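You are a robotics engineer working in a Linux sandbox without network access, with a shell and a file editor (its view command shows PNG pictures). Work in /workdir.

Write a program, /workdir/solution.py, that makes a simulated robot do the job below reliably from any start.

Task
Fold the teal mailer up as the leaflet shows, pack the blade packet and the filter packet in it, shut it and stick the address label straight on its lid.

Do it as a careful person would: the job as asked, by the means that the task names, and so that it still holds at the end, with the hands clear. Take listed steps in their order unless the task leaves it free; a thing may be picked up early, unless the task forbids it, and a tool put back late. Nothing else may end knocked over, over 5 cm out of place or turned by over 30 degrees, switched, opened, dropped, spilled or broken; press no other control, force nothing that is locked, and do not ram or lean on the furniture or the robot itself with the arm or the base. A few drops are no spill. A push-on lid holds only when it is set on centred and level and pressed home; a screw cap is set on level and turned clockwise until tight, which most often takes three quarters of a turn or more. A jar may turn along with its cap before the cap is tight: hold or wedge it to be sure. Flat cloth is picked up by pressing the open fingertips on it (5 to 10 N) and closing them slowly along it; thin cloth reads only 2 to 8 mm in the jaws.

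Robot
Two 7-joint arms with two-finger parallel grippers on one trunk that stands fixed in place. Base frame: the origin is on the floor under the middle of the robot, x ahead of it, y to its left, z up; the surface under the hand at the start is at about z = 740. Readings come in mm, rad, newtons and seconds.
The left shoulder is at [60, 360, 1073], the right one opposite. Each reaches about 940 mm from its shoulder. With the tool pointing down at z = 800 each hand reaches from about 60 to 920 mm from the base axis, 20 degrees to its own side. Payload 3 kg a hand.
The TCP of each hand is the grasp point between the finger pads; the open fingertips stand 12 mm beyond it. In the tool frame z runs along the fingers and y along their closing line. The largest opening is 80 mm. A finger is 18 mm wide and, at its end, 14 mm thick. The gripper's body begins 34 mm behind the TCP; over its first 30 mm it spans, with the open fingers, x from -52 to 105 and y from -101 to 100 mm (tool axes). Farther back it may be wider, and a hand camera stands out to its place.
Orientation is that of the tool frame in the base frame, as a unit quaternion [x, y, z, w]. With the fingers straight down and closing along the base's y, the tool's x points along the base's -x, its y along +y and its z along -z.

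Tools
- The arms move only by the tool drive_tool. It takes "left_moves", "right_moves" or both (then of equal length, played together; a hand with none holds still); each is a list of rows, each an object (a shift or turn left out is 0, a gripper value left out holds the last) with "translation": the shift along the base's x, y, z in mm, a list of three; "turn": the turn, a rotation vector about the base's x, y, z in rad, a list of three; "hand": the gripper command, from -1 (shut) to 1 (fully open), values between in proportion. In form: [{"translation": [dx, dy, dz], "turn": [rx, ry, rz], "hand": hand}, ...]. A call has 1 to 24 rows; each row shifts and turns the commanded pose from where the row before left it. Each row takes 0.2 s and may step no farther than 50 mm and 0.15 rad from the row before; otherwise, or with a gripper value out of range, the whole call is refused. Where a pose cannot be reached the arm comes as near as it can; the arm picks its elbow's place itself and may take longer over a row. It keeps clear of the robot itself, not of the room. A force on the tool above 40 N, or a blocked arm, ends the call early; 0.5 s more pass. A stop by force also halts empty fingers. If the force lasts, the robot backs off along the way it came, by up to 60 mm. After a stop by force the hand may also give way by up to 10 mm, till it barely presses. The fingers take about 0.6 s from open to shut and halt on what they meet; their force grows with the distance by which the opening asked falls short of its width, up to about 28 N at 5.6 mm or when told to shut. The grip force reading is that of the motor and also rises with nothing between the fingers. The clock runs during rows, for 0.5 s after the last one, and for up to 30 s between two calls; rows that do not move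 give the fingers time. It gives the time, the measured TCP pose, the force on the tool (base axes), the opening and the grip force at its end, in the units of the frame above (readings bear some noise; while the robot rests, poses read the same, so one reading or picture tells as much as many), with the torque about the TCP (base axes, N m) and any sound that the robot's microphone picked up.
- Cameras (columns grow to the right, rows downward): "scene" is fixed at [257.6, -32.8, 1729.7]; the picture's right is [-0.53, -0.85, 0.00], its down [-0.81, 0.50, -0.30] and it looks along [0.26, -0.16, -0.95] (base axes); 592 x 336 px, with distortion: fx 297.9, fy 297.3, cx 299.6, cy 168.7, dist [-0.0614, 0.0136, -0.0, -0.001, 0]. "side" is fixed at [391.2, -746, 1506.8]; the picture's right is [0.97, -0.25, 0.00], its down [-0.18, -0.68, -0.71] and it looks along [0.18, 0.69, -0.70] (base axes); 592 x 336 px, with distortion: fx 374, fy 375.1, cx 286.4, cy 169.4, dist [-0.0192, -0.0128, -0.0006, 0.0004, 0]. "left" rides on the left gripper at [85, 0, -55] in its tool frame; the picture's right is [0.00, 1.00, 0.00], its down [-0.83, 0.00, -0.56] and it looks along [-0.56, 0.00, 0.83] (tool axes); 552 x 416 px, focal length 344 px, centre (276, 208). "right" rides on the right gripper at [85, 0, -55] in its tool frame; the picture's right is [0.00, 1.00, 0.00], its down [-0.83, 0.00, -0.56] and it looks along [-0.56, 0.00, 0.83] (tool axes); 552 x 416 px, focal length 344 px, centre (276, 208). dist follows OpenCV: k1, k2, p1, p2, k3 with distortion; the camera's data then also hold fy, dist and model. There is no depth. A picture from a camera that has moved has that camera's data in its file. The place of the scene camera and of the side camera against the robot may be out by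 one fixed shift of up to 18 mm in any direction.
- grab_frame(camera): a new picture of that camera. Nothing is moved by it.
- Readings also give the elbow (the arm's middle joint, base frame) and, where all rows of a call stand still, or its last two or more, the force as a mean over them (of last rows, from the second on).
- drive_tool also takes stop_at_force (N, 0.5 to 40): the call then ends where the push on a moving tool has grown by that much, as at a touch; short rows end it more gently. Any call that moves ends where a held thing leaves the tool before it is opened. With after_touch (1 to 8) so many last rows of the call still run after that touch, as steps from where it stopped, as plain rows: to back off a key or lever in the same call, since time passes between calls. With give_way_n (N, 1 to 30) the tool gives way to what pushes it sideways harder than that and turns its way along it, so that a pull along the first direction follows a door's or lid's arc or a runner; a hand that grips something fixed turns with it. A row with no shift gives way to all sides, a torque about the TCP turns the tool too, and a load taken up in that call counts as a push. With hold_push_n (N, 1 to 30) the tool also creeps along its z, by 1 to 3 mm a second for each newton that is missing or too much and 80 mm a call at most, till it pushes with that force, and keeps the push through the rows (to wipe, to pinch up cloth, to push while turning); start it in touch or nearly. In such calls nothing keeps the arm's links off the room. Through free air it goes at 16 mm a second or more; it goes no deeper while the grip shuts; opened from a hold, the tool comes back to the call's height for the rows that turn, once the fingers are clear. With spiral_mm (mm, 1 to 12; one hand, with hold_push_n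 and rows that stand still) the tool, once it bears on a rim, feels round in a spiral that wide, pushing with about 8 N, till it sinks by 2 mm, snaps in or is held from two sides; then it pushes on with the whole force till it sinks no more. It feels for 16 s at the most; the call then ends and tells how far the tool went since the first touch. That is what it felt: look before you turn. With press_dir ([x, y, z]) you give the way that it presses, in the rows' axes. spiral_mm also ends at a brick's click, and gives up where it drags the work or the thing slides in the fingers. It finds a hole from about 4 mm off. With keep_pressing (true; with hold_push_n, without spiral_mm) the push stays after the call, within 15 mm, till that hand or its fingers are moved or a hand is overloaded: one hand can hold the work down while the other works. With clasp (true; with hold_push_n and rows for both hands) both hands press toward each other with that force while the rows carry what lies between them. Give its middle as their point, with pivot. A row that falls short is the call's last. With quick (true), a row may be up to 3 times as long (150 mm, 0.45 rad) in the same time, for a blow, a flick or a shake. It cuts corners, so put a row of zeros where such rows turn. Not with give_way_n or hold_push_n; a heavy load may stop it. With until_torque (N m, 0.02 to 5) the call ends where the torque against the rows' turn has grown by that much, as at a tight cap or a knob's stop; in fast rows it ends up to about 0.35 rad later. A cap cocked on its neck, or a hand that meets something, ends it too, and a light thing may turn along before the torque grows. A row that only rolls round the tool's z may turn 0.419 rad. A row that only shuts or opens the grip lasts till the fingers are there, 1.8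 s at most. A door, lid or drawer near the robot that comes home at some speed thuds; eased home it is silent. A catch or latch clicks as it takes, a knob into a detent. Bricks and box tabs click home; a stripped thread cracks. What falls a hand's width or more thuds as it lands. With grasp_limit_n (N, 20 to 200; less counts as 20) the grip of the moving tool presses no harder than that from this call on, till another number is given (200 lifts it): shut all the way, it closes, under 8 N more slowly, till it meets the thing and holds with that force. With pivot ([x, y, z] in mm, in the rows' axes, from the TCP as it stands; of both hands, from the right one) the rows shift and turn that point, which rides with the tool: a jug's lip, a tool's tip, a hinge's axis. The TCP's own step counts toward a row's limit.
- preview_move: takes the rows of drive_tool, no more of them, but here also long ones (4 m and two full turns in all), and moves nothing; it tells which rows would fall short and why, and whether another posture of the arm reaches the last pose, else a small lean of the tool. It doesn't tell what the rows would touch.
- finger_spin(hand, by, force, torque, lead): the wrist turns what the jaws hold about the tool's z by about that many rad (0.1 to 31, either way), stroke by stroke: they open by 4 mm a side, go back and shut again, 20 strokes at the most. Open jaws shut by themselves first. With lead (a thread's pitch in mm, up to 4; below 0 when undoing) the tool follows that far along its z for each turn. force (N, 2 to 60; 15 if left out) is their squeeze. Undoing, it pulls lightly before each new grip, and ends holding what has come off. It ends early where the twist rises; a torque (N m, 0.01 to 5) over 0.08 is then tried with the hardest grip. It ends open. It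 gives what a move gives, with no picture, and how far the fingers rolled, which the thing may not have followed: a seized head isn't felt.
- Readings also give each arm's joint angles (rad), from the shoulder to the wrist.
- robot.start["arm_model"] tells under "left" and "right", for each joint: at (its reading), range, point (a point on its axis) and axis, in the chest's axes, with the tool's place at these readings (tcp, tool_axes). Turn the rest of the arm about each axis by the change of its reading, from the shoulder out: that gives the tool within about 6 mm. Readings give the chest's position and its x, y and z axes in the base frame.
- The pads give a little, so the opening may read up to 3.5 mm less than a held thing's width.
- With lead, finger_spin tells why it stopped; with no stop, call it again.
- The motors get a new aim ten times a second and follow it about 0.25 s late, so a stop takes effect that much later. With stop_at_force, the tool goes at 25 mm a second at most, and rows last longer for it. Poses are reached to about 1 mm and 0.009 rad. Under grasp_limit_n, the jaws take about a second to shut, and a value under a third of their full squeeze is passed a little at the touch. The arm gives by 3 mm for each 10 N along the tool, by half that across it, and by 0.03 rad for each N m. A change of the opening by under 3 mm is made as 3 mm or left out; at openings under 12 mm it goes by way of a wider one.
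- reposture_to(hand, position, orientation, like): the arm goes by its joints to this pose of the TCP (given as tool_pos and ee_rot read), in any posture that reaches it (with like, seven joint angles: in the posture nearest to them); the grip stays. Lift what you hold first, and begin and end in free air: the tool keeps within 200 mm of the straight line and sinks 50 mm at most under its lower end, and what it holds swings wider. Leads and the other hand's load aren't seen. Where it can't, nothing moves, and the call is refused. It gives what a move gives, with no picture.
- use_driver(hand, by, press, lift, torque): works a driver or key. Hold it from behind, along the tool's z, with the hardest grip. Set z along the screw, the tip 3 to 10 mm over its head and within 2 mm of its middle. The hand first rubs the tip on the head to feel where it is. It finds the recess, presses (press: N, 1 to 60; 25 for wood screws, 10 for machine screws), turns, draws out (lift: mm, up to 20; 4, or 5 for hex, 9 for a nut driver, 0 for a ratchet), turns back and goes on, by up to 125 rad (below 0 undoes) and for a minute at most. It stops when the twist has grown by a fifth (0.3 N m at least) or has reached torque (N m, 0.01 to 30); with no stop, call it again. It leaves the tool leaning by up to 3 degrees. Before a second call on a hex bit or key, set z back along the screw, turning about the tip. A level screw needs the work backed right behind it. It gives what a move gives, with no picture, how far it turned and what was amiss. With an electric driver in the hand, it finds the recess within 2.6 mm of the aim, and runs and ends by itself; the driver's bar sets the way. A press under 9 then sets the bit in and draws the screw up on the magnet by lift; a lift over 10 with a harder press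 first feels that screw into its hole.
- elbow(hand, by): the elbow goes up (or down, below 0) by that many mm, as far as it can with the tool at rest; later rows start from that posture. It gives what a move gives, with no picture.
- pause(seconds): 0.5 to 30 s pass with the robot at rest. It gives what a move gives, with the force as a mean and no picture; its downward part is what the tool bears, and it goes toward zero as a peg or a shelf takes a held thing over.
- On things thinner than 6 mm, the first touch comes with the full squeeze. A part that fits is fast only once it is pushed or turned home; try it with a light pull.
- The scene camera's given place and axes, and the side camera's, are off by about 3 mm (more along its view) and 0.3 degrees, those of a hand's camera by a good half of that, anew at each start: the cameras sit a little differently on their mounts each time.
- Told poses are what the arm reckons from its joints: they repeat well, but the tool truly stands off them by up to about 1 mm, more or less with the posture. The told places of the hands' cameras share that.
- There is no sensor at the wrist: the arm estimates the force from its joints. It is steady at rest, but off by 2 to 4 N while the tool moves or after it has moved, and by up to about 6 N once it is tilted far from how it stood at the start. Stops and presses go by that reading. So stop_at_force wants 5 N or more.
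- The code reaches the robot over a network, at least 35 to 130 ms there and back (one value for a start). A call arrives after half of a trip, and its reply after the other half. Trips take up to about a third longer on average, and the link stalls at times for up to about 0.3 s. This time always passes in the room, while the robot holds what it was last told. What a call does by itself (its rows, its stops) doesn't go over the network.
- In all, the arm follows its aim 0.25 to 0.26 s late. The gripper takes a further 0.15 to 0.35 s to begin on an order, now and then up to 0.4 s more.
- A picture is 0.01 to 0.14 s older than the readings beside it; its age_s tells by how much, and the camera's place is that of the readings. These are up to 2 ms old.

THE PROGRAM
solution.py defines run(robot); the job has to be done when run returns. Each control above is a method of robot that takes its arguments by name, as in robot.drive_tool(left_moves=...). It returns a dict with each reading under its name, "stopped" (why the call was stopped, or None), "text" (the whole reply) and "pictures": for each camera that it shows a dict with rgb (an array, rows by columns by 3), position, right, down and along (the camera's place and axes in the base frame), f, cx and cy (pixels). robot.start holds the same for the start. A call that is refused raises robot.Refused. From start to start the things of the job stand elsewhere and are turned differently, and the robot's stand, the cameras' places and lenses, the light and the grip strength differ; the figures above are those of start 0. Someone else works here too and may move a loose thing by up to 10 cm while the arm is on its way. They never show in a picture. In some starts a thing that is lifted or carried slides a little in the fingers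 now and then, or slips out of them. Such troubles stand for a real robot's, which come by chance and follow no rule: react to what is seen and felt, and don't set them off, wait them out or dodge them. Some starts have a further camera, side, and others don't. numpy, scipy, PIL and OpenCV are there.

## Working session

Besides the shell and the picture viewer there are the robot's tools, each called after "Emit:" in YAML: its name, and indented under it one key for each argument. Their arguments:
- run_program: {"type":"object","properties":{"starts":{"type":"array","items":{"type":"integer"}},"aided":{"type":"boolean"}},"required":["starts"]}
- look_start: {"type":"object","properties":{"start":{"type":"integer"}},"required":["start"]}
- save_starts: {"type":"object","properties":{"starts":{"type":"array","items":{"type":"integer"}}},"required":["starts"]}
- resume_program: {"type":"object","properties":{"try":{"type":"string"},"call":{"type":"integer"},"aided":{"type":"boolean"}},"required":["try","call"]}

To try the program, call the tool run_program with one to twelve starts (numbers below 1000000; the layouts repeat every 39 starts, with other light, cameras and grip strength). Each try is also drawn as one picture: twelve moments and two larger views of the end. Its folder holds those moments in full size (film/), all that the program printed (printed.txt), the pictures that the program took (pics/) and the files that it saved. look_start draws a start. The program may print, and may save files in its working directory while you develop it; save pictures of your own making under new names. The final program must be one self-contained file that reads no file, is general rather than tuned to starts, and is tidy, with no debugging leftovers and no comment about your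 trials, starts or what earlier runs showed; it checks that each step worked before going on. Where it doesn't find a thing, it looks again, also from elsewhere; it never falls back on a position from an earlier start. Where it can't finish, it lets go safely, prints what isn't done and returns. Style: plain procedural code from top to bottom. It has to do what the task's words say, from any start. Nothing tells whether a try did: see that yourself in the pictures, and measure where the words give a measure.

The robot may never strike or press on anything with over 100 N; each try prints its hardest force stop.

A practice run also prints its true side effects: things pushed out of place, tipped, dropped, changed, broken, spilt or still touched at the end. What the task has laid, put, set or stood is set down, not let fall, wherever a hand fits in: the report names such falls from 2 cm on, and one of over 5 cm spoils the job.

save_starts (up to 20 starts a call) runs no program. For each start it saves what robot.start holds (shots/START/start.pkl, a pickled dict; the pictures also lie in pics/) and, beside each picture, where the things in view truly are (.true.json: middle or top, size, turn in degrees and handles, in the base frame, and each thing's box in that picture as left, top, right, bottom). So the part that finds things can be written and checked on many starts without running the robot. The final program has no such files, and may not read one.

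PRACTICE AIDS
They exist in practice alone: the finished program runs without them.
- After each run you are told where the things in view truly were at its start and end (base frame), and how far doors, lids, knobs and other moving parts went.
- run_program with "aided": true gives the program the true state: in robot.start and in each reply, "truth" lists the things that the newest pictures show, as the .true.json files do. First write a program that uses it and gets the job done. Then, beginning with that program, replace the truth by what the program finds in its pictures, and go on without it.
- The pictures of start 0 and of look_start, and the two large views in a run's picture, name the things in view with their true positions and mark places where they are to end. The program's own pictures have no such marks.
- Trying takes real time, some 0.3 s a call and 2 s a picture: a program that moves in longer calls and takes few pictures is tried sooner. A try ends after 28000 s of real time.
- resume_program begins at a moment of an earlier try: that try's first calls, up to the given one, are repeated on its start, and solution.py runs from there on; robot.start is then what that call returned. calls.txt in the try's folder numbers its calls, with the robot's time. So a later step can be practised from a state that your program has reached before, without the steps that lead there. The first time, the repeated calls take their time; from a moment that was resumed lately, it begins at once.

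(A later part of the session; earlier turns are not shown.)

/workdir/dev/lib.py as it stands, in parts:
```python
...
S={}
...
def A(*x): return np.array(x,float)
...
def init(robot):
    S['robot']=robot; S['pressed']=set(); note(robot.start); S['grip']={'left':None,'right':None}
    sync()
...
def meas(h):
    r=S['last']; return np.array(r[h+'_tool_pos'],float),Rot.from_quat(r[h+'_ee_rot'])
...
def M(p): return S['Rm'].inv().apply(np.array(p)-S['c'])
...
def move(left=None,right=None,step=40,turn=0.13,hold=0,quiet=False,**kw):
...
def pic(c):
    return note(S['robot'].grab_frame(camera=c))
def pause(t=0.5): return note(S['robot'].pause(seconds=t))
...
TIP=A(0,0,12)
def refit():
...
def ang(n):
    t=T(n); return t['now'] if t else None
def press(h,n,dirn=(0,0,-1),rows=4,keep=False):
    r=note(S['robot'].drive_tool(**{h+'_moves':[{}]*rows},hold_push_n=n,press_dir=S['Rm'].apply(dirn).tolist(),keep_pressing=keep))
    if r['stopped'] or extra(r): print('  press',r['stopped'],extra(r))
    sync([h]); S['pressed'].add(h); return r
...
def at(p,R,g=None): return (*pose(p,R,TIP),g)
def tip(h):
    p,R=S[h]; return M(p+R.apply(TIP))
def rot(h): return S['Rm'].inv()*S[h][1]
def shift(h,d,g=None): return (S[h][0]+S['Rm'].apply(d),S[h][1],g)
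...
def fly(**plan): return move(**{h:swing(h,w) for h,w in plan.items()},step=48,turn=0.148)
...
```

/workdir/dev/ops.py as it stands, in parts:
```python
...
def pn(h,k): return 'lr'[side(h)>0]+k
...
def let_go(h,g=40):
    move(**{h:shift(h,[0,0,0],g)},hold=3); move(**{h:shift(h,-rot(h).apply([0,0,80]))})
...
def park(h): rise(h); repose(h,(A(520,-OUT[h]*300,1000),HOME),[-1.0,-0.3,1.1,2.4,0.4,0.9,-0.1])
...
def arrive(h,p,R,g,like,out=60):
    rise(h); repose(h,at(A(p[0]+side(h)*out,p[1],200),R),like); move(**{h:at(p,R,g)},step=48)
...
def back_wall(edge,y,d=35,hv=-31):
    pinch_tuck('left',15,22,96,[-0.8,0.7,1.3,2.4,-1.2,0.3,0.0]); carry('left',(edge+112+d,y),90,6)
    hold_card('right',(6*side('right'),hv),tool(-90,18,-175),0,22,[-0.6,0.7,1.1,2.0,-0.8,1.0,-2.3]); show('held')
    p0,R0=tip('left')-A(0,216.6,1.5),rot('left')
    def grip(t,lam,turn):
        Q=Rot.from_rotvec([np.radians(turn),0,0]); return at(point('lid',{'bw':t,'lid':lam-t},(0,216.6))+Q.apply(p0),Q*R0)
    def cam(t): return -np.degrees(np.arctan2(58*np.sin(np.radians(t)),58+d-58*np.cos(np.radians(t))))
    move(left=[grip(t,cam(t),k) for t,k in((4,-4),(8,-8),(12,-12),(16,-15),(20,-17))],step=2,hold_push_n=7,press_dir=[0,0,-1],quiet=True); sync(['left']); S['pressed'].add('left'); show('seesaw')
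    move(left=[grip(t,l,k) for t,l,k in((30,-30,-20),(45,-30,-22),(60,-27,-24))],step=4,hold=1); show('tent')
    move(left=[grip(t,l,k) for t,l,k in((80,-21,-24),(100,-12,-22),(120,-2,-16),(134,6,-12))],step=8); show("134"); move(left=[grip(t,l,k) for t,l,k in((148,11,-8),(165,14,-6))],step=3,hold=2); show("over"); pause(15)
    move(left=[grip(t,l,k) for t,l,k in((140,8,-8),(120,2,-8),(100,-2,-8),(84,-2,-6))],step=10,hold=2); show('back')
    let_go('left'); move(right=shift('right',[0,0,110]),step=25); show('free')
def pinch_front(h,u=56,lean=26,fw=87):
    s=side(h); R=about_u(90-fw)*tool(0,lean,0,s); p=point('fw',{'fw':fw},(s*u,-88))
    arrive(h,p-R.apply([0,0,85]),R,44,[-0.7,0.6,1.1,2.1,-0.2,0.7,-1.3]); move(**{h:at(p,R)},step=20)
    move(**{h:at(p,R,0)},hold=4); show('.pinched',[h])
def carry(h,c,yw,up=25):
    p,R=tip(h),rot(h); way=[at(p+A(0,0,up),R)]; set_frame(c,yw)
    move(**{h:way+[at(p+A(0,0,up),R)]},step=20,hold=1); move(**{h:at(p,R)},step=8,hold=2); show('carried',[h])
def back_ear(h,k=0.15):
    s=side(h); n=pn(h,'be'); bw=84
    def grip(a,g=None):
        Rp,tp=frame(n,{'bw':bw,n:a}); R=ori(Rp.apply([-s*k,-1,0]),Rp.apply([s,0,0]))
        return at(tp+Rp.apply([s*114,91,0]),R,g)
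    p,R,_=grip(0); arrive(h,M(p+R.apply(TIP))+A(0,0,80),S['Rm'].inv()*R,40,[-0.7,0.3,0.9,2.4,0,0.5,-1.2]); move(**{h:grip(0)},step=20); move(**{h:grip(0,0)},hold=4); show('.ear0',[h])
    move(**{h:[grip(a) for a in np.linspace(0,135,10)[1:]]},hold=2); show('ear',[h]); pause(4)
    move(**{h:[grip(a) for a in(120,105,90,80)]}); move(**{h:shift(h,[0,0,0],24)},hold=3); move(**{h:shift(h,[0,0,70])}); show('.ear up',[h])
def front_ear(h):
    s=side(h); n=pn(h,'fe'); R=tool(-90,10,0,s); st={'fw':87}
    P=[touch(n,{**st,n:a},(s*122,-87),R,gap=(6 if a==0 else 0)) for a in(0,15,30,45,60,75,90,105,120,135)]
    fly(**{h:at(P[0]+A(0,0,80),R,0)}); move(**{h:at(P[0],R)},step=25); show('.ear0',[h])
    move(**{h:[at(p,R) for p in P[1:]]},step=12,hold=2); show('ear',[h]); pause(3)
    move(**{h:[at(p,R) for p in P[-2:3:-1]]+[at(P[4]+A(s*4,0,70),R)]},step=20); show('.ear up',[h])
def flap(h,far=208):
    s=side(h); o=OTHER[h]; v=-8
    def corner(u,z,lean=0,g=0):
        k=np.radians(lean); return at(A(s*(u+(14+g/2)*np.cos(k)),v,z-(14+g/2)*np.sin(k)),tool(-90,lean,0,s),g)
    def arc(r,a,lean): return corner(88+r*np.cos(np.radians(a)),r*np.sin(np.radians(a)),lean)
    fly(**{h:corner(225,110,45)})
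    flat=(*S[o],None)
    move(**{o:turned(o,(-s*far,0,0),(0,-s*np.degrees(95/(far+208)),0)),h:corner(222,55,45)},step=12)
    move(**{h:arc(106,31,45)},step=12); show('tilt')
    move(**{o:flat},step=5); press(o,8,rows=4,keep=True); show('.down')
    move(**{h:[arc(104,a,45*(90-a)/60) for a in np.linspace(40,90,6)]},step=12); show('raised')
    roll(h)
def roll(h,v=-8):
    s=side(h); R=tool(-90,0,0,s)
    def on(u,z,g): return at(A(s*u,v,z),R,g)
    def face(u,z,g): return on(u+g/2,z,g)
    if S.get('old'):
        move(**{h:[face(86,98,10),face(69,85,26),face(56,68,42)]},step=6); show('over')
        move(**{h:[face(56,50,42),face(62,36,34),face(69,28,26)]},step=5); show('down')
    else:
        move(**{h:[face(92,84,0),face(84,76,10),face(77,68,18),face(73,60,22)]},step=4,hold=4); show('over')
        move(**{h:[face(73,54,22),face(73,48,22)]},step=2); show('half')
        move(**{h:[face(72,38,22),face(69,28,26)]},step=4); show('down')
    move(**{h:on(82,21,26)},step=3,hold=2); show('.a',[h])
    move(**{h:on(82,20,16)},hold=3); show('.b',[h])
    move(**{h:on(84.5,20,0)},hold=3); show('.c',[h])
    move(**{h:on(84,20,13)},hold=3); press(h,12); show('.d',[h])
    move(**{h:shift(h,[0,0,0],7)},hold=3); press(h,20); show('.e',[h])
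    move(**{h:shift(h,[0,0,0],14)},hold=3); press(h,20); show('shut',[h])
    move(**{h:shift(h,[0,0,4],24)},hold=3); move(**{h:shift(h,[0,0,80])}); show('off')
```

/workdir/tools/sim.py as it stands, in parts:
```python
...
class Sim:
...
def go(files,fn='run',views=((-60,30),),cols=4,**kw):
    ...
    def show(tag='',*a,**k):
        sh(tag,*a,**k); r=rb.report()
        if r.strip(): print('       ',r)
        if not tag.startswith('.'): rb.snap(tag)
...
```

```bash
cd /workdir; python3 - <<'E'
s=open('dev/ops.py').read()
s=s.replace("(165,14,-6)","(161,14,-6)")
s=s.replace("""p,R,_=grip(0); arrive(h,M(p+R.apply(TIP))+A(0,0,80),S['Rm'].inv()*R,40,[-0.7,0.3,0.9,2.4,0,0.5,-1.2]); move(**{h:grip(0)},step=20); move(**{h:grip(0,0)},hold=4)""",
"""p,R,_=grip(0); p,R=M(p+R.apply(TIP))+A(0,8,0),S['Rm'].inv()*R; arrive(h,p+A(0,0,80),R,56,[-0.7,0.3,0.9,2.4,0,0.5,-1.2]); move(**{h:at(p,R)},step=20); move(**{h:grip(0,0)},hold=4)""").replace("n=pn(h,'be'); bw=84","n=pn(h,'be'); bw=86")
s=s.replace("fly(**{h:corner(225,110,45)})","fly(**{h:corner(225,125,41)})").replace("np.degrees(95/(far+208)),0)),h:corner(222,55,45)}","np.degrees(120/(far+208)),0)),h:corner(222,66,41)}").replace("arc(106,31,45)","arc(107,38,41)").replace("[arc(104,a,45*(90-a)/60) for a in np.linspace(40,90,6)]","[arc(104,a,41*(90-a)/52) for a in np.linspace(46,90,6)]")
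open('dev/ops.py','w').write(s)
E
cat > /tmp/t.py <<'E'
import sys; sys.path.insert(0,'/workdir/tools')
from post import *
def f(G,rb):
    globals().update({k:v for k,v in G.items() if k not in('PAN','H','P')})
    S['q']=0; S['old']=int(sys.argv[1])
    init(rb); refit(); park('left'); park('right'); pinch_front('right'); press('right',10,keep=True)
    back_ear('left'); front_ear('left'); flap('left'); let_go('right'); refit(); park('left'); park('right'); pinch_front('left'); carry('left',(570,0),90);press('left',10,keep=True);back_ear('right'); front_ear('right'); flap('right',88)
rb=go(['dev/lib.py','dev/ops.py'],fn=f,c=(570,-60),yaw=90,rest={'fw':80,'tf':102,'llw':93,'rlw':93,'bw':89,'lid':-88,'lbe':-30,'rbe':-30},views=((170,10),),cols=4)
E
python3 /tmp/t.py 0 | /tmp/flt | sed 's/llw=.. //; s/rlw=.. //; s/tf=102//; s/lid=-.. //' | cut -c1-130 | grep -v '^[0-9.]* \.[a-e] '
```

```text
9.6 .pinched  | box[0, 0, 2] y90.0 t0 | bw=84 fw=87 lbe=-30 rbe=-30 
16.6 .ear0  | box[0, 0, 2] y90.0 t0 | bw=86 fw=87 lbe=-30 
        Lblock/rlw:1 
23.4 ear  | box[1, 1, 2] y89.9 t0 | bw=86 fw=87 lbe=-30 rbe=135 
        !arms=(59.0, 'l6.10/l5.1')
28.9 .ear up  | box[0, 1, 2] y90.1 t0 | bw=84 fw=87 lbe=-30 rbe=82 
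        !arms=(63.0, 'l6.10/l5.1')
31.3 .ear0  | box[0, 0, 2] y90.1 t0 | bw=84 fw=87 lbe=-30 rbe=82 
34.4 ear  | box[0, 1, 2] y90.5 t0 | bw=84 fw=87 lbe=-30 rbe=82 rfe=136 
37.3 .ear up  | box[0, 0, 2] y90.1 t0 | bw=84 fw=87 lbe=-30 rbe=82 rfe=77 
41.6 tilt   | box[-11, -2, 43] y89.7 t15 | bw=83 fw=77 lbe=-30 rbe=82 rfe=77 riw=4 row=4 rwt=4 
        Lf+mid/riw:11 
46.1 .down   | box[-1, 1, 2] y90.7 t0 | bw=84 fw=86 lbe=-30 rbe=82 rfe=80 riw=6 row=32 rwt=7 
        Lf+mid/riw:6 
49.0 raised   | box[-1, 1, 2] y90.6 t0 | bw=83 fw=87 lbe=-30 rbe=89 rfe=89 riw=4 row=87 rwt=5 
53.3 over   | box[-1, 0, 2] y90.5 t0 | bw=84 fw=87 lbe=-30 rbe=90 rfe=90 riw=6 row=90 rwt=84 
        Lf+mid/riw:2 
55.0 half   | box[-1, 0, 2] y90.5 t0 | bw=85 fw=87 lbe=-30 rbe=90 rfe=90 riw=42 row=90 rwt=98 
56.7 down   | box[-1, 0, 2] y90.5 t0 | bw=85 fw=87 lbe=-30 rbe=90 rfe=90 riw=61 row=89 rwt=99 
   click r
        Lbody/rwt:15 
        Lbody/rwt:20 
69.2 shut  | box[-1, 0, 1] y90.3 t0 | bw=84 fw=87 lbe=-30 rbe=90 rfe=90 riw=90 row=90 rwt=90 
        Lbody/rwt:27 
71.4 off   | box[-1, 0, 2] y90.2 t0 | bw=84 fw=87 lbe=-30 rbe=90 rfe=90 riw=90 row=90 rwt=90 
        Lbody/rwt:25 
85.9 .pinched  | box[0, 0, 2] y90.3 t0 | bw=84 fw=87 lbe=-30 rbe=90 rfe=90 riw=90 row=90 rwt=90 
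89.5 carried  | box[1, 0, 2] y90.0 t0 | bw=85 fw=87 lbe=-30 rbe=90 rfe=90 riw=90 row=90 rwt=90 
96.9 .ear0  | box[0, 0, 2] y90.1 t0 | bw=86 fw=87 rbe=90 rfe=90 riw=90 row=90 rwt=90 
103.7 ear  | box[0, 1, 2] y90.1 t0 | bw=86 fw=86 lbe=135 rbe=90 rfe=90 riw=90 row=90 rwt=90 
        !arms=(69.0, 'l5.1/l6.10')
109.2 .ear up  | box[0, 1, 2] y89.9 t0 | bw=86 fw=87 lbe=81 rbe=90 rfe=90 riw=90 row=90 rwt=90 
        Lf-mid/riw:1 !arms=(74.0, 'l5.1/l6.10')
111.6 .ear0  | box[0, 1, 2] y89.9 t0 | bw=85 fw=87 lbe=81 rbe=90 rfe=90 riw=90 row=90 rwt=90 
        Lf-mid/riw:2 
114.7 ear  | box[1, 1, 2] y89.6 t0 | bw=85 fw=87 lbe=81 lfe=134 rbe=90 rfe=90 riw=90 row=89 rwt=90 
        Lf-mid/riw:3 
117.6 .ear up  | box[1, 0, 2] y90.0 t0 | bw=85 fw=87 lbe=81 lfe=77 rbe=90 rfe=90 riw=90 row=89 rwt=90 
        Lf-mid/riw:4 
  SHORT left [-0.8  0.1 -4.7] 0.003 []
121.9 tilt   | box[10, 0, 37] y90.3 t24 | bw=85 fw=87 lbe=81 lfe=77 rbe=90 rfe=90 riw=90 row=89 rwt=90 
        Lf-mid/riw:6 Rbody/liw:8 
  SHORT left [ 0.9 -0.3 -5. ] 0.01 []
124.7 .down   | box[1, 0, 3] y89.8 t1 | bw=85 fw=86 lbe=81 lfe=79 liw=6 low=31 lwt=7 rbe=90 rfe=90 riw=90 row=89 rwt=90 
        Lf-mid/riw:10 Rbody/liw:7 Rf-mid/liw:4 
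127.6 raised   | box[1, 0, 2] y89.9 t0 | bw=85 fw=87 lbe=89 lfe=89 liw=4 low=86 lwt=5 rbe=90 rfe=90 riw=90 row=89 rwt=90 
        Lf-mid/riw:7 Rf-mid/liw:2 
131.9 over   | box[2, 0, 2] y89.8 t0 | bw=85 fw=87 lbe=90 lfe=90 liw=6 low=90 lwt=84 rbe=90 rfe=90 riw=90 row=89 rwt=90 
        Lf-mid/riw:6 Rf-mid/liw:5 
133.6 half   | box[2, 0, 2] y89.8 t0 | bw=85 fw=87 lbe=90 lfe=90 liw=40 low=90 lwt=101 rbe=90 rfe=90 riw=90 row=89 rwt=90 
        Lf-mid/riw:4 
135.3 down   | box[1, 0, 2] y89.9 t0 | bw=85 fw=87 lbe=90 lfe=90 liw=61 low=89 lwt=99 rbe=90 rfe=90 riw=90 row=89 rwt=90 
        Lf-mid/riw:4 
        Lf-mid/riw:4 
        Lf-mid/riw:5 
   click l
        Lf-mid/riw:5 
        Lf-mid/riw:5 Rbody/lwt:17 
        Lf-mid/riw:5 Rbody/lwt:32 
147.8 shut  | box[2, 0, 1] y90.0 t0 | bw=85 fw=87 lbe=90 lfe=90 liw=90 low=89 lwt=90 rbe=90 rfe=90 riw=90 row=89 rwt=90 
        Lf-mid/riw:5 Rbody/lwt:36 
150.0 off   | box[2, 0, 2] y90.1 t0 | bw=85 fw=87 lbe=90 lfe=90 liw=90 low=90 lwt=90 rbe=90 rfe=90 riw=90 row=89 rwt=90 
        Lf-mid/riw:5 Rbody/lwt:25 
calls 90 time 150 cpu 29
```

```bash
cd /workdir; sed -i 's/np.degrees(120\/(far+208))/np.degrees((120 if far>100 else 108)\/(far+208))/' dev/ops.py; cat > dev/d.py <<'E'
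def run(robot):
    init(robot); pic('scene'); refit(); edge=465; S["q"]=0
    park('left'); park('right')
    back_wall(edge,-60); park('left'); park('right'); pic('scene'); refit(); show('bw')
    pinch_front('right'); carry('right',(570,-90),90,8); press('right',10,keep=True); show('held')
    back_ear('left'); front_ear('left'); flap('left'); let_go('right')
    if (ang('right wall top') or 90)<80: return
    park('left'); park('right');  pic('scene'); refit(); pinch_front('left',52); carry('left',(570,0),90); press('left',10,keep=True); back_ear('right'); front_ear('right'); flap('right',88); let_go('left')
    park('left'); park('right'); pic('side'); pic('scene'); show('end')
E
tools/mk dev/d.py
```

```text
(no output)
```

Emit:
resume_program:
  try: "027_start31"
  call: 77
  aided: true

```text
start 31: the program ran to its end; ended at 402 s after 74 calls; force stops 1, the hardest at 44 N; side effects: none; picture: runs/034_start31/film.png
truly, at the start (base frame, mm): teal mailer middle [595.0, -122.0, 741.0], turned -90.0 degrees; blade packet middle [574.0, 214.0, 748.0], turned 47.0 degrees; teal mailer inside top [599.0, -122.0, 743.0], turned -90.0 degrees; filter packet middle [721.0, 181.0, 748.0], turned -72.0 degrees; address label middle [614.0, -404.0, 815.0], turned -94.0 degrees; teal mailer right front ear middle [514.0, -231.0, 741.0], turned to -0.0 degrees (shut 90.0, open 0.0); teal mailer right outer wall middle [595.0, -240.0, 741.0], turned to -0.0 degrees (shut 90.0, open 0.0); teal mailer right wall top middle [596.0, -272.0, 741.0], turned to 0.0 degrees (shut 90.0, open 0.0); teal mailer right inner wall middle [596.0, -304.0, 741.0], turned to 0.0 degrees (shut 90.0, open 0.0); teal mailer left inner wall middle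 [594.0, 59.0, 741.0], turned to 0.0 degrees (shut 90.0, open 0.0); teal mailer front wall middle [512.0, -123.0, 741.0], turned to 0.0 degrees (shut 90.0, open 0.0); teal mailer left wall top middle [594.0, 28.0, 741.0], turned to 0.0 degrees (shut 90.0, open 0.0); label feeder middle [659.0, -407.0, 777.0], turned -94.0 degrees; teal mailer left front ear middle [512.0, -14.0, 741.0], turned to -0.0 degrees (shut 90.0, open 0.0); teal mailer right back ear middle [677.0, -230.0, 741.0], turned to 0.0 degrees (shut 90.0, open 0.0); teal mailer left outer wall middle [594.0, -5.0, 741.0], turned to -0.0 degrees (shut 90.0, open 0.0)
truly, at the end (base frame, mm): teal mailer middle [572.0, -91.0, 741.0], turned 89.0 degrees; blade packet middle [574.0, 214.0, 748.0], turned 47.0 degrees; teal mailer inside top [568.0, -91.0, 743.0], turned 89.0 degrees; filter packet middle [719.0, 187.0, 748.0], turned -76.0 degrees; address label middle [614.0, -404.0, 815.0], turned -94.0 degrees; teal mailer right inner wall middle [573.0, 8.0, 803.0], turned to 70.8 degrees (shut 90.0, open 0.0); teal mailer right wall top middle [573.0, 35.0, 790.0], turned to 37.9 degrees (shut 90.0, open 0.0); teal mailer right front ear middle [609.0, -1.0, 773.0], turned to 77.1 degrees (shut 90.0, open 0.0); teal mailer right back ear middle [537.0, -1.0, 773.0], turned to 78.0 degrees (shut 90.0, open 0.0); teal mailer right outer wall middle [573.0, 16.0, 764.0], turned to 50.1 degrees (shut 90.0, open 0.0); teal mailer left front ear middle [630.0, -200.0, 769.0], turned to 0.1 degrees (shut 90.0, open 0.0); teal mailer front wall middle [631.0, -91.0, 770.0], turned to 78.6 degrees (shut 90.0, open 0.0); teal mailer right lid wing middle [454.0, -14.0, 816.0], turned to 93.1 degrees (shut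 90.0, open 0.0); teal mailer back wall middle [512.0, -90.0, 770.0], turned to 79.7 degrees (shut 90.0, open 0.0); teal mailer left outer wall middle [570.0, -208.0, 742.0], turned to 0.8 degrees (shut 90.0, open 0.0); teal mailer left wall top middle [570.0, -241.0, 742.0], turned to 1.2 degrees (shut 90.0, open 0.0)
truly, parts that move: teal mailer right front ear turns from 90 (shut) to 0 (open) degrees: -0 at the start, -0 to 132.5 on the way, 77.1 at the end; teal mailer right outer wall turns from 90 (shut) to 0 (open) degrees: -0 at the start, -1 to 91.8 on the way, 50.1 at the end; teal mailer right wall top turns from 90 (shut) to 0 (open) degrees: 0 at the start, 0 to 70.4 on the way, 37.9 at the end; teal mailer right inner wall turns from 90 (shut) to 0 (open) degrees: 0 at the start, 0 to 122.2 on the way, 70.8 at the end; teal mailer left inner wall turns from 90 (shut) to 0 (open) degrees: 0 at the start, 0 to 3.8 on the way, 3.8 at the end; teal mailer front wall turns from 90 (shut) to 0 (open) degrees: 0 at the start, 0 to 87.1 on the way, 78.6 at the end; teal mailer left wall top turns from 90 (shut) to 0 (open) degrees: 0 at the start, 0 to 4.5 on the way, 1.2 at the end; teal mailer left front ear turns from 90 (shut) to 0 (open) degrees: -0 at the start, -0.2 to 0.2 on the way, 0.1 at the end
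0, -1, 2] y90.0 t0 | bw=80 fw=87 lbe=-13 rbe=78 rfe=132
360.7 .ear up | l tip[123.8, -33.3, 105.5] F[0.0, -2.1, -1.7] g0.0 | box[0, -1, 2] y90.0 t0 | bw=80 fw=87 lbe=-13 rbe=78 rfe=75
365.7 tilt | l tip[184.6, -8.4, 56.6] F[2.8, 1.0, 1.2] g0.0 | r tip[-72.5, -55.2, 70.7] F[0.5, 0.1, -2.1] g2.9 | box[-9, 0, 49] y90.0 t17 | bw=78 fw=81 lbe=-13 lwt=4 rbe=78 rfe=75
369.3 .down | l tip[184.3, -8.3, 56.5] F[0.5, -1.3, 0.7] g0.0 | r tip[-55.6, -56.3, 33.7] F[1.5, 0.4, 6.8] g2.9 | box[0, 0, 1] y90.0 t0 | bw=78 fw=86 lbe=-13 rbe=78 rfe=76 riw=9 row=29 rwt=10
372.3 raised | l tip[104.1, -8.7, 103.8] F[2.8, -1.7, -0.5] g0.0 | r tip[-55.8, -56.3, 33.6] F[3.6, -0.2, 8.1] g2.9 | box[0, 0, 2] y90.0 t0 | bw=75 fw=86 lbe=-13 rbe=88 rfe=89 riw=6 row=85 rwt=6
376.7 over | l tip[85.1, -8.9, 63.3] F[4.3, 0.0, 8.6] g21.1 | r tip[-56.4, -56.9, 33.7] F[0.9, 1.0, 7.0] g2.9 | box[-1, 0, 1] y90.0 t0 | bw=76 fw=86 rbe=100 rfe=90 riw=20 rlw=93 row=90 rwt=70
  SHORT left [-0.7 -1.2 13.4] 0.008 []
378.6 half | l tip[83.3, -9.3, 61.4] F[8.4, 7.0, 31.0] g20.9 | r tip[-56.4, -57.2, 33.7] F[-2.2, 1.3, 13.3] g2.9 | box[-1, 0, 1] y90.0 t0 | bw=77 fw=86 rbe=104 rfe=117 riw=28 rlw=93 row=92 rwt=70
  STOP stopped in row 3 (left hand): the force on the tool passed its limit a
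379.6 down | l tip[82.2, -10.9, 62.3] F[3.3, -0.5, 7.3] g21.4 | r tip[-57.8, -58.0, 33.5] F[0.7, 0.1, 0.8] g2.9 | box[-2, -1, 1] y90.0 t0 | bw=77 fw=86 rbe=99 rfe=97 riw=27 rlw=93 row=91 rwt=70
383.4 .a | l tip[79.8, -7.2, 21.7] F[-2.5, 0.1, 5.6] g26.6 | box[-1, -1, 1] y90.0 t0 | bw=78 fw=86 lbe=-13 rbe=89 rfe=89 riw=106 row=89 rwt=55
384.8 .b | l tip[81.1, -7.1, 19.5] F[-0.3, -1.3, 4.2] g18.0 | box[0, -1, 1] y90.0 t0 | bw=78 fw=86 lbe=-13 rbe=89 rfe=89 riw=113 row=90 rwt=55
386.2 .c | l tip[84.4, -7.1, 18.9] F[-0.4, -1.9, 1.6] g8.6 | box[-1, -1, 1] y90.0 t0 | bw=79 fw=86 lbe=-13 rbe=90 rfe=90 riw=122 row=90 rwt=57
389.4 .d | l tip[82.7, -7.4, 18.5] F[-0.8, 1.6, 10.0] g13.4 | box[0, -2, 1] y90.0 t0 | bw=80 fw=86 lbe=-13 rbe=90 rfe=90 riw=120 row=90 rwt=54
392.6 .e | l tip[84.0, -7.7, 18.0] F[4.0, 1.9, 17.8] g8.9 | box[-1, -2, 1] y89.0 t0 | bw=81 fw=86 lbe=-13 rbe=90 rfe=90 riw=120 row=90 rwt=59
396.1 shut | l tip[83.1, -8.2, 17.4] F[2.3, 4.7, 21.0] g13.9 | box[-1, -2, 1] y89.0 t0 | bw=81 fw=87 lbe=-13 rbe=90 rfe=90 riw=109 row=90 rwt=66
398.5 off | l tip[85.3, -8.1, 92.6] F[0.8, -0.2, 0.6] g24.0 | r tip[-56.9, -57.4, 33.6] F[2.1, 0.4, 2.4] g2.9 | box[0, -2, 2] y89.0 t0 | bw=80 fw=86 rbe=79 rfe=83 riw=71 rlw=93 row=51 rwt=38
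```

```bash
cd /workdir; tools/pr | sed 's/llw=9. //; s/rlw=9. //; s/tf=9.//; s/| [lr]\[[^|]*g2.9 //; s/y90.0 t0 //' | head -42
```

```text
256.6 .pinched | l[15 213 24] F[0 -1 1] g2.6 | box[0 0 2] | fw=78 
260.0 carried | l[16 213 24] F[1 -0 2] g2.6 | box[0 0 2] | fw=78 
269.8 held | l[15 213 24] F[0 -3 -1] g2.6 | r[-6 -31 4] F[-0 7 21] g0.0 | box[1 0 1] | fw=78 
274.0 seesaw | l[15 211 1] F[3 9 3] g2.6 | r[-5 -32 6] F[0 1 23] g0.0 | box[1 -1 5] y90.0 t4 | bw=3 fw=78 lid=-27 tf=101
277.0 tent | l[15 181 24] F[0 7 -1] g2.6 | r[-6 -35 5] F[0 -4 20] g0.0 | box[0 -4 2] | bw=56 fw=78 lid=-83 tf=100
279.8 134 | l[15 117 76] F[3 5 1] g2.6 | r[-6 -35 4] F[-0 -2 22] g0.0 | box[0 -4 1] | bw=132 fw=78 lid=-127 tf=79
282.6 over | r[-7 -37 4] F[1 -7 22] g0.0 | box[-1 -6 1] | bw=145 fw=78 lbe=-22 lid=-140 tf=87
300.8 back | l[15 159 78] F[-0 -1 1] g2.6 | r[-7 -37 4] F[0 -5 22] g0.0 | box[-1 -7 1] | bw=82 fw=78 lbe=-13 lid=-84 
305.2 free | l[44 159 152] F[-0 -0 -0] g39.6 | r[-5 -31 102] F[3 -2 -2] g0.0 | box[-1 -5 2] | bw=80 fw=78 lbe=-13 lid=-85 
313.3 bw | l[360 96 248] F[0 0 0] g39.6 | r[-238 97 248] F[1 -0 -1] g0.0 | box[0 0 2] | lbe=-13 lid=-85 
321.0 .pinched | box[0 0 2] | bw=78 fw=86 lbe=-13 lid=-85
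323.8 carried | box[0 0 2] | bw=77 fw=86 lbe=-13 lid=-85
325.2 held | l[389 50 248] F[1 -0 1] g39.6 | box[0 0 2] | bw=77 fw=86 lbe=-13 lid=-85
331.6 .ear0 | l[114 55 38] F[0 -1 0] g2.4 | box[0 -1 2] | bw=86 fw=87 rlw=93
338.6 ear | l[65 35 39] F[2 -0 0] g2.4 | box[0 0 2] | bw=86 fw=87 lid=-84 rbe=135 rlw=93
348.8 .ear up | l[91 27 110] F[0 -1 -0] g24.2 | box[0 -1 2] | bw=80 fw=87 lbe=-13 rbe=78 rlw=93
351.5 .ear0 | l[122 -73 33] F[0 0 0] g0.0 | box[0 -1 2] | bw=80 fw=87 lbe=-13 rbe=78
354.7 ear | l[71 -17 37] F[2 -1 -0] g0.0 | box[0 -1 2] | bw=80 fw=87 lbe=-13 rbe=78 rfe=132
360.7 .ear up | l[123 -33 105] F[0 -2 -1] g0.0 | box[0 -1 2] | bw=80 fw=87 lbe=-13 rbe=78 rfe=75
365.7 tilt | l[184 -8 56] F[2 1 1] g0.0 | box[-9 0 49] y90.0 t17 | bw=78 fw=81 lbe=-13 lwt=4 rbe=78 rfe=75
369.3 .down | l[184 -8 56] F[0 -1 0] g0.0 | box[0 0 1] | bw=78 fw=86 lbe=-13 rbe=78 rfe=76 riw=9 row=29 rwt=10
372.3 raised | l[104 -8 103] F[2 -1 -0] g0.0 | box[0 0 2] | bw=75 fw=86 lbe=-13 rbe=88 rfe=89 riw=6 row=85 rwt=6
376.7 over | l[85 -8 63] F[4 0 8] g21.1 | box[-1 0 1] | bw=76 fw=86 rbe=100 rfe=90 riw=20 row=90 rwt=70
  SHORT left [-0.7 -1.2 13] 0.008 []
378.6 half | l[83 -9 61] F[8 7 31] g20.9 | box[-1 0 1] | bw=77 fw=86 rbe=104 rfe=117 riw=28 row=92 rwt=70
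  STOP stopped in row 3 (left hand): the force on the tool passed its limit a
379.6 down | l[82 -10 62] F[3 -0 7] g21.4 | box[-2 -1 1] | bw=77 fw=86 rbe=99 rfe=97 riw=27 row=91 rwt=70
383.4 .a | l[79 -7 21] F[-2 0 5] g26.6 | box[-1 -1 1] | bw=78 fw=86 lbe=-13 rbe=89 rfe=89 riw=106 row=89 rwt=55
384.8 .b | l[81 -7 19] F[-0 -1 4] g18.0 | box[0 -1 1] | bw=78 fw=86 lbe=-13 rbe=89 rfe=89 riw=113 row=90 rwt=55
386.2 .c | l[84 -7 18] F[-0 -1 1] g8.6 | box[-1 -1 1] | bw=79 fw=86 lbe=-13 rbe=90 rfe=90 riw=122 row=90 rwt=57
389.4 .d | l[82 -7 18] F[-0 1 10] g13.4 | box[0 -2 1] | bw=80 fw=86 lbe=-13 rbe=90 rfe=90 riw=120 row=90 rwt=54
392.6 .e | l[84 -7 18] F[4 1 17] g8.9 | box[-1 -2 1] y89.0 t0 | bw=81 fw=86 lbe=-13 rbe=90 rfe=90 riw=120 row=90 rwt=59
396.1 shut | l[83 -8 17] F[2 4 21] g13.9 | box[-1 -2 1] y89.0 t0 | bw=81 fw=87 lbe=-13 rbe=90 rfe=90 riw=109 row=90 rwt=66
398.5 off | l[85 -8 92] F[0 -0 0] g24.0 | box[0 -2 2] y89.0 t0 | bw=80 fw=86 rbe=79 rfe=83 riw=71 row=51 rwt=38
```

```bash
cd /workdir; python3 - <<'E'
s=open('dev/ops.py').read()
a=s.index("    move(left=[grip(t,l,k) for t,l,k in((80,-21"); b=s.index("    let_go('left'); move(right=shift('right',[0,0,110])")
s=s[:a]+'''    move(left=[grip(t,l,k) for t,l,k in((80,-21,-24),(100,-12,-22),(120,-2,-16),(134,6,-12))],step=8); show("134")
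    move(left=[grip(t,l,k) for t,l,k in((148,13,-8),(163,19,-6))],step=3,hold=1)
    for i in range(4):
        p,R=meas('left'); Q=S['Rm'].inv()*R*R0.inv()
        P=M(p+R.apply(TIP))-Q.apply(p0)-A(0,54+M(meas('right')[0]+meas('right')[1].apply(TIP))[1]-v0,1.5); r=np.hypot(P[1],P[2])
        t=np.degrees(np.arctan2(P[2],P[1])+np.arccos(np.clip((58**2+r*r-104.6**2)/(116*r),-1,1))); show('over %.0f'%t)
        if t>160: break
        move(left=shift('left',-A(0,0.94,0.34)*min(5,(164-t)*0.8)),step=2,hold=1)
    pause(15); show('dwelt')
    move(left=[grip(t,l,k) for t,l,k in((140,10,-8),(120,2,-8),(100,-2,-8),(84,-2,-6))],step=10,hold=2); show('back')
'''+s[b:]
s=s.replace("    p0,R0=tip('left')-A(0,216.6,1.5),rot('left')\n","    p0,R0=tip('left')-A(0,216.6,1.5),rot('left'); v0=M(meas('right')[0]+meas('right')[1].apply(TIP))[1]\n")
s=s.replace("if S.get('old'):","if S.get('old',1):")
open('dev/ops.py','w').write(s)
E
cat > /tmp/t.py <<'E'
import sys; sys.path.insert(0,'/workdir/tools')
from post import *
e,de=int(sys.argv[1]),int(sys.argv[2])
def f(G,rb):
    globals().update({k:v for k,v in G.items() if k not in('PAN','H','P')})
    S['q']=0
    init(rb); refit(); park('left'); park('right'); back_wall(e+de,-60)
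rb=go(['dev/lib.py','dev/ops.py'],fn=f,c=(e+238,-60),yaw=90,edge=e,rest={'fw':80,'tf':102,'llw':93,'rlw':93},views=((170,10),),cols=4)
E
python3 /tmp/t.py 465 0 | cut -c1-210 | grep -A1 ' 134 \|over\|back\|free\|dwelt'; tools/mk dev/d.py
```

```text
33.2 134 | l tip[15.0, 120.7, 76.8] F[0.7, 12.6, 2.3] g2.8 | r tip[-6.1, -31.3, 7.2] F[-0.2, -1.3, 22.0] g0.0 | box[0, 0, 2] y89.9 t0 | bw=133 fw=80 lbe=-6 llw=93 lid=-128 rbe=-6 rlw=93 tf=79
        F/l:18 F/r:22 Lf+/tf:25 Lf-/tf:34 Rf+/base:22 !arms=(65.0, 'l7.12/l5.1')
35.7 over 160 | l tip[15.4, 98.3, 75.9] F[2.4, 14.4, 5.5] g3.0 | r tip[-6.2, -31.7, 7.2] F[-0.5, -3.5, 22.0] g0.0 | box[0, -1, 2] y89.6 t0 | bw=159 fw=80 lbe=-61 llw=93 lid=-142 rbe=-61 rlw=93 tf=74
        F/l:22 F/r:22 Lf+/tf:22 Lf-/tf:37 Rf+/base:22 !arms=(58.0, 'l7.12/l5.1')
36.3 dwelt | l tip[15.3, 98.1, 75.8] F[2.2, 13.5, 5.2] g2.8 | r tip[-6.2, -31.7, 7.2] F[-0.5, -3.4, 22.0] g0.0 | box[0, -1, 2] y89.6 t0 | bw=159 fw=80 lbe=-62 llw=93 lid=-142 rbe=-62 rlw=93 tf=74
        F/l:16 F/r:22 Lf+/tf:21 Lf-/tf:35 Rf+/base:22 
38.8 back | l tip[15.2, 162.5, 77.8] F[1.5, -0.5, -0.3] g2.7 | r tip[-6.1, -31.3, 7.2] F[-0.3, -1.4, 22.0] g0.0 | box[0, -1, 2] y89.7 t0 | bw=85 fw=80 lbe=-34 llw=93 lid=-88 rbe=-34 rlw=93 tf=92
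        F/l:9 F/r:22 Lf+/tf:28 Lf-/tf:34 Rf+/base:22 !arms=(59.0, 'l7.12/l5.1')
42.7 free | l tip[44.9, 163.2, 152.1] F[-0.0, -0.0, -0.0] g40.0 | r tip[-6.0, -31.0, 113.2] F[0.0, -0.0, -0.0] g0.0 | box[0, -1, 2] y89.7 t0 | bw=92 fw=80 lbe=-34 llw=93 lid=-90 rbe=-34 rlw=93 tf=102
        F/l:29 F/r:24 Lf+/tf:17 Lf-/tf:17 Rf+/base:22 !arms=(77.0, 'l7.12/l5.1')
```

Emit:
resume_program:
  try: "027_start31"
  call: 77
  aided: true

```text
start 31: the program ran to its end; ended at 404 s after 76 calls; force stops 1, the hardest at 40 N; side effects: none; picture: runs/035_start31/film.png
truly, at the start (base frame, mm): teal mailer middle [595.0, -122.0, 741.0], turned -90.0 degrees; blade packet middle [574.0, 214.0, 748.0], turned 47.0 degrees; teal mailer inside top [599.0, -122.0, 743.0], turned -90.0 degrees; filter packet middle [721.0, 181.0, 748.0], turned -72.0 degrees; address label middle [614.0, -404.0, 815.0], turned -94.0 degrees; teal mailer right front ear middle [514.0, -231.0, 741.0], turned to -0.0 degrees (shut 90.0, open 0.0); teal mailer right outer wall middle [595.0, -240.0, 741.0], turned to -0.0 degrees (shut 90.0, open 0.0); teal mailer right wall top middle [596.0, -272.0, 741.0], turned to 0.0 degrees (shut 90.0, open 0.0); teal mailer right inner wall middle [596.0, -304.0, 741.0], turned to 0.0 degrees (shut 90.0, open 0.0); teal mailer left inner wall middle [594.0, 59.0, 741.0], turned to 0.0 degrees (shut 90.0, open 0.0); teal mailer front wall middle [512.0, -123.0, 741.0], turned to 0.0 degrees (shut 90.0, open 0.0); teal mailer left wall top middle [594.0, 28.0, 741.0], turned to 0.0 degrees (shut 90.0, open 0.0); label feeder middle [659.0, -407.0, 777.0], turned -94.0 degrees; teal mailer left front ear middle [512.0, -14.0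, 741.0], turned to -0.0 degrees (shut 90.0, open 0.0); teal mailer right back ear middle [677.0, -230.0, 741.0], turned to 0.0 degrees (shut 90.0, open 0.0); teal mailer left outer wall middle [594.0, -5.0, 741.0], turned to -0.0 degrees (shut 90.0, open 0.0)
truly, at the end (base frame, mm): teal mailer middle [571.0, -89.0, 741.0], turned 90.0 degrees; blade packet middle [574.0, 214.0, 748.0], turned 47.0 degrees; teal mailer inside top [567.0, -89.0, 743.0], turned 90.0 degrees; filter packet middle [719.0, 187.0, 748.0], turned -76.0 degrees; address label middle [614.0, -404.0, 815.0], turned -94.0 degrees; teal mailer right inner wall middle [571.0, 14.0, 808.0], turned to 68.3 degrees (shut 90.0, open 0.0); teal mailer right wall top middle [571.0, 37.0, 789.0], turned to 29.4 degrees (shut 90.0, open 0.0); teal mailer left front ear middle [630.0, -198.0, 769.0], turned to 0.1 degrees (shut 90.0, open 0.0); teal mailer right front ear middle [608.0, 1.0, 773.0], turned to 77.1 degrees (shut 90.0, open 0.0); teal mailer right back ear middle [531.0, 1.0, 775.0], turned to 77.9 degrees (shut 90.0, open 0.0); teal mailer right outer wall middle [571.0, 18.0, 764.0], turned to 50.0 degrees (shut 90.0, open 0.0); teal mailer front wall middle [630.0, -89.0, 770.0], turned to 78.6 degrees (shut 90.0, open 0.0); teal mailer left outer wall middle [571.0, -207.0, 742.0], turned to 0.8 degrees (shut 90.0, open 0.0); teal mailer right lid wing middle [448.0, -7.0, 819.0], turned to 76.8 degrees (shut 90.0, open 0.0); teal mailer back wall middle [509.0, -89.0, 770.0], turned to 73.7 degrees (shut 90.0, open 0.0); teal mailer left wall top middle [571.0, -239.0, 742.0], turned to 1.2 degrees (shut 90.0, open 0.0)
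truly, parts that move: teal mailer right front ear turns from 90 (shut) to 0 (open) degrees: -0 at the start, -0 to 132.7 on the way, 77.1 at the end; teal mailer right outer wall turns from 90 (shut) to 0 (open) degrees: -0 at the start, -0.2 to 90.4 on the way, 50 at the end; teal mailer right wall top turns from 90 (shut) to 0 (open) degrees: 0 at the start, 0 to 59.9 on the way, 29.4 at the end; teal mailer right inner wall turns from 90 (shut) to 0 (open) degrees: 0 at the start, 0 to 115.3 on the way, 68.3 at the end; teal mailer left inner wall turns from 90 (shut) to 0 (open) degrees: 0 at the start, -0.1 to 4.1 on the way, 4.1 at the end; teal mailer front wall turns from 90 (shut) to 0 (open) degrees: 0 at the start, 0 to 87.3 on the way, 78.6 at the end; teal mailer left wall top turns from 90 (shut) to 0 (open) degrees: 0 at the start, 0 to 4.8 on the way, 1.2 at the end; teal mailer left front ear turns from 90 (shut) to 0 (open) degrees: -0 at the start, -0.2 to 0.2 on the way, 0.1 at the end
0, 0, 2] y90.0 t0 | bw=74 fw=87 lbe=-14 rbe=78 rfe=133
367.4 .ear up | l tip[123.7, -32.5, 105.1] F[0.5, -1.7, 0.7] g0.0 | box[0, -1, 2] y90.0 t0 | bw=74 fw=87 lbe=-14 rbe=78 rfe=75
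372.2 tilt | l tip[184.2, -8.7, 57.0] F[4.5, 0.9, 1.1] g0.0 | r tip[-73.1, -56.0, 71.0] F[-2.7, -1.6, -3.0] g2.9 | box[-9, 0, 48] y90.0 t17 | bw=73 fw=81 lbe=-14 lwt=5 rbe=78 rfe=75
375.8 .down | l tip[183.1, -8.0, 56.6] F[1.0, -0.3, -1.8] g0.0 | r tip[-56.2, -56.9, 34.9] F[0.4, 1.3, 7.6] g2.9 | box[0, 0, 2] y90.0 t0 | bw=73 fw=86 lbe=-14 rbe=78 rfe=76 riw=9 row=29 rwt=10
378.8 raised | l tip[103.2, -7.8, 104.3] F[3.7, 0.7, 0.5] g0.0 | r tip[-56.5, -56.9, 34.8] F[-1.4, 1.6, 8.6] g2.9 | box[-1, 0, 1] y90.0 t0 | bw=71 fw=86 lbe=-14 rbe=87 rfe=89 riw=6 row=85 rwt=6
381.2 over | l tip[78.0, -8.1, 68.5] F[1.0, -3.5, 4.0] g41.8 | r tip[-56.5, -56.9, 34.8] F[-0.6, 1.1, 8.5] g2.9 | box[-1, 0, 1] y90.0 t0 | bw=71 fw=86 rbe=99 rfe=90 riw=23 rlw=77 row=90 rwt=60
  SHORT left [-4.5 -0.4 10.5] 0.02 []
383.6 down | l tip[77.3, -8.5, 38.5] F[-3.6, -0.8, 22.6] g26.9 | r tip[-56.0, -56.7, 34.8] F[0.8, 1.0, 5.2] g2.9 | box[0, 0, 1] y90.0 t0 | bw=71 fw=86 lbe=-14 rbe=89 rfe=89 riw=101 row=89 rwt=43
  SHORT left [-4.9 -0.9 12.7] 0.023 []
385.2 .a | l tip[76.8, -9.0, 33.7] F[-6.1, 0.4, 23.9] g27.6 | box[0, 0, 1] y90.0 t0 | bw=71 fw=87 lbe=-14 rbe=89 rfe=89 riw=107 row=89 rwt=40
  SHORT left [-4.1 -1.2 12.2] 0.02 []
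386.6 .b | l tip[77.7, -9.3, 32.2] F[-3.8, 1.1, 25.0] g24.2 | box[0, 0, 1] y90.0 t0 | bw=72 fw=87 lbe=-14 rbe=89 rfe=89 riw=113 row=90 rwt=38
  SHORT left [-6.2 -1.2 11.8] 0.022 []
388.1 .c | l tip[78.1, -9.3, 31.8] F[-9.8, -1.3, 22.7] g23.8 | box[0, 0, 1] y90.0 t0 | bw=72 fw=86 lbe=-14 rbe=89 rfe=90 riw=114 row=90 rwt=38
  SHORT left [-5.3 -0.8 11.4] 0.025 []
391.3 .d | l tip[78.9, -8.8, 31.4] F[-9.9, -4.0, 12.6] g23.0 | box[0, 0, 1] y90.0 t0 | bw=73 fw=86 lbe=-14 rbe=89 rfe=90 riw=114 row=90 rwt=39
394.1 .e | l tip[79.9, -8.8, 31.2] F[-5.8, -0.3, 18.8] g21.8 | box[1, 0, 1] y90.0 t0 | bw=73 fw=86 lbe=-14 rbe=89 rfe=90 riw=115 row=90 rwt=40
397.8 shut | l tip[79.6, -9.3, 31.1] F[4.4, 4.1, 20.7] g21.1 | box[0, 0, 1] y90.0 t0 | bw=74 fw=87 lbe=-14 rbe=89 rfe=90 riw=115 row=90 rwt=42
  SHORT left [-1.6 -0.2 -3.8] 0.004 []
  STOP stopped in row 2 (left hand): the held thing left the tool; the comman
400.6 off | l tip[79.8, -8.3, 104.6] F[0.3, -0.9, 0.9] g23.0 | r tip[-56.1, -56.8, 35.2] F[3.4, -0.1, 7.5] g2.9 | box[1, -1, 3] y90.0 t1 | fw=87 lbe=-14 rbe=78 rfe=84 riw=69 rlw=77 row=50 rwt=29
```

```bash
cd /workdir; tools/pr | sed 's/llw=9. //; s/rlw=9. //; s/tf=9.//; s/| [lr]\[[^|]*g2.9 //; s/y90.0 t0 //' | sed -n '5,60p' | cut -c1-150
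```

```text
277.7 tent | l[15 181 24] F[1 7 -2] g2.6 | r[-6 -35 5] F[0 -3 21] g0.0 | box[1 -4 2] | bw=56 fw=78 lid=-83 tf=100
280.5 134 | l[15 116 76] F[0 6 1] g2.6 | r[-7 -34 5] F[0 -2 21] g0.0 | box[1 -4 1] | bw=132 fw=78 lid=-128 tf=79
283.1 over 150 | r[-7 -36 4] F[-0 -7 22] g0.0 | box[0 -7 1] | bw=146 fw=78 lbe=-26 lid=-136 tf=83
284.5 over 155 | l[15 95 73] F[5 18 5] g3.1 | r[-8 -38 5] F[-0 -9 20] g0.0 | box[0 -8 1] | bw=150 fw=78 lbe=-39 lid=-140 tf=84
  SHORT left [0.1 4.1 2] 0.021 []
285.9 over 159 | l[15 92 74] F[7 23 11] g3.6 | r[-8 -38 4] F[-1 -12 22] g0.0 | box[-1 -8 1] | bw=153 fw=78 lbe=-51 lid=-140 tf=83
  STOP stopped in row 3 (right hand): the force on the tool passed its limit 
287.1 over 160 | l[15 89 73] F[0 1 1] g2.6 | r[-8 -40 8] F[0 -1 5] g9.8 | box[0 -44 1] | bw=114 fw=78 lbe=-23 lid=-117 
302.7 dwelt | l[15 89 73] F[1 1 1] g2.6 | r[-9 -40 7] F[-0 -1 3] g0.0 | box[1 -52 2] | bw=106 fw=78 lbe=-23 lid=-110 
305.5 back | l[15 163 79] F[-0 -5 -1] g2.6 | r[-8 -38 7] F[1 2 6] g0.0 | box[2 -39 1] | bw=38 fw=78 lbe=-4 lid=-28 tf=79
311.1 free | l[44 166 153] F[0 -0 -0] g39.6 | r[-8 -39 116] F[3 0 -1] g0.0 | box[1 -40 2] | bw=58 fw=77 lbe=-9 lid=-60 tf=83
319.3 bw | l[358 131 248] F[0 -0 -0] g39.6 | r[-241 131 247] F[1 -0 -0] g0.0 | box[0 0 2] | lbe=-9 lid=-60 tf=83
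327.4 .pinched | box[0 0 2] | bw=61 fw=87 lbe=-11 lid=-61
330.6 carried | box[0 0 2] | bw=61 fw=87 lbe=-11 lid=-61
332.0 held | l[389 50 248] F[-0 0 -0] g39.6 | box[0 0 2] | bw=61 fw=87 lbe=-12 lid=-61
338.2 .ear0 | l[114 56 38] F[0 -1 0] g2.4 | box[0 -1 2] | bw=85 fw=87 rlw=93
345.2 ear | l[64 36 40] F[1 -2 0] g2.4 | box[0 0 2] | bw=86 fw=87 lid=-76 rbe=135 rlw=77
355.5 .ear up | l[90 28 110] F[0 -0 0] g24.2 | box[0 -1 2] | bw=75 fw=87 lbe=-14 rbe=78 rlw=77
358.2 .ear0 | l[121 -73 33] F[0 -1 0] g0.0 | box[0 -1 2] | bw=75 fw=87 lbe=-14 rbe=78
361.4 ear | l[71 -16 36] F[1 -0 -0] g0.0 | box[0 0 2] | bw=74 fw=87 lbe=-14 rbe=78 rfe=133
367.4 .ear up | l[123 -32 105] F[0 -1 0] g0.0 | box[0 -1 2] | bw=74 fw=87 lbe=-14 rbe=78 rfe=75
372.2 tilt | l[184 -8 57] F[4 0 1] g0.0 | box[-9 0 48] y90.0 t17 | bw=73 fw=81 lbe=-14 lwt=5 rbe=78 rfe=75
375.8 .down | l[183 -8 56] F[1 -0 -1] g0.0 | box[0 0 2] | bw=73 fw=86 lbe=-14 rbe=78 rfe=76 riw=9 row=29 rwt=10
378.8 raised | l[103 -7 104] F[3 0 0] g0.0 | box[-1 0 1] | bw=71 fw=86 lbe=-14 rbe=87 rfe=89 riw=6 row=85 rwt=6
381.2 over | l[78 -8 68] F[1 -3 4] g41.8 | box[-1 0 1] | bw=71 fw=86 rbe=99 rfe=90 riw=23 rlw=77 row=90 rwt=60
  SHORT left [-4.5 -0.4 10] 0.02 []
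383.6 down | l[77 -8 38] F[-3 -0 22] g26.9 | box[0 0 1] | bw=71 fw=86 lbe=-14 rbe=89 rfe=89 riw=101 row=89 rwt=43
  SHORT left [-4.9 -0.9 12] 0.023 []
385.2 .a | l[76 -9 33] F[-6 0 23] g27.6 | box[0 0 1] | bw=71 fw=87 lbe=-14 rbe=89 rfe=89 riw=107 row=89 rwt=40
  SHORT left [-4.1 -1.2 12] 0.02 []
386.6 .b | l[77 -9 32] F[-3 1 25] g24.2 | box[0 0 1] | bw=72 fw=87 lbe=-14 rbe=89 rfe=89 riw=113 row=90 rwt=38
  SHORT left [-6.2 -1.2 11] 0.022 []
388.1 .c | l[78 -9 31] F[-9 -1 22] g23.8 | box[0 0 1] | bw=72 fw=86 lbe=-14 rbe=89 rfe=90 riw=114 row=90 rwt=38
  SHORT left [-5.3 -0.8 11] 0.025 []
391.3 .d | l[78 -8 31] F[-9 -4 12] g23.0 | box[0 0 1] | bw=73 fw=86 lbe=-14 rbe=89 rfe=90 riw=114 row=90 rwt=39
394.1 .e | l[79 -8 31] F[-5 -0 18] g21.8 | box[1 0 1] | bw=73 fw=86 lbe=-14 rbe=89 rfe=90 riw=115 row=90 rwt=40
397.8 shut | l[79 -9 31] F[4 4 20] g21.1 | box[0 0 1] | bw=74 fw=87 lbe=-14 rbe=89 rfe=90 riw=115 row=90 rwt=42
  SHORT left [-1.6 -0.2 -3] 0.004 []
  STOP stopped in row 2 (left hand): the held thing left the tool; the comman
400.6 off | l[79 -8 104] F[0 -0 0] g23.0 | box[1 -1 3] y90.0 t1 | fw=87 lbe=-14 rbe=78 rfe=84 riw=69 rlw=77 row=50 rwt=29
```

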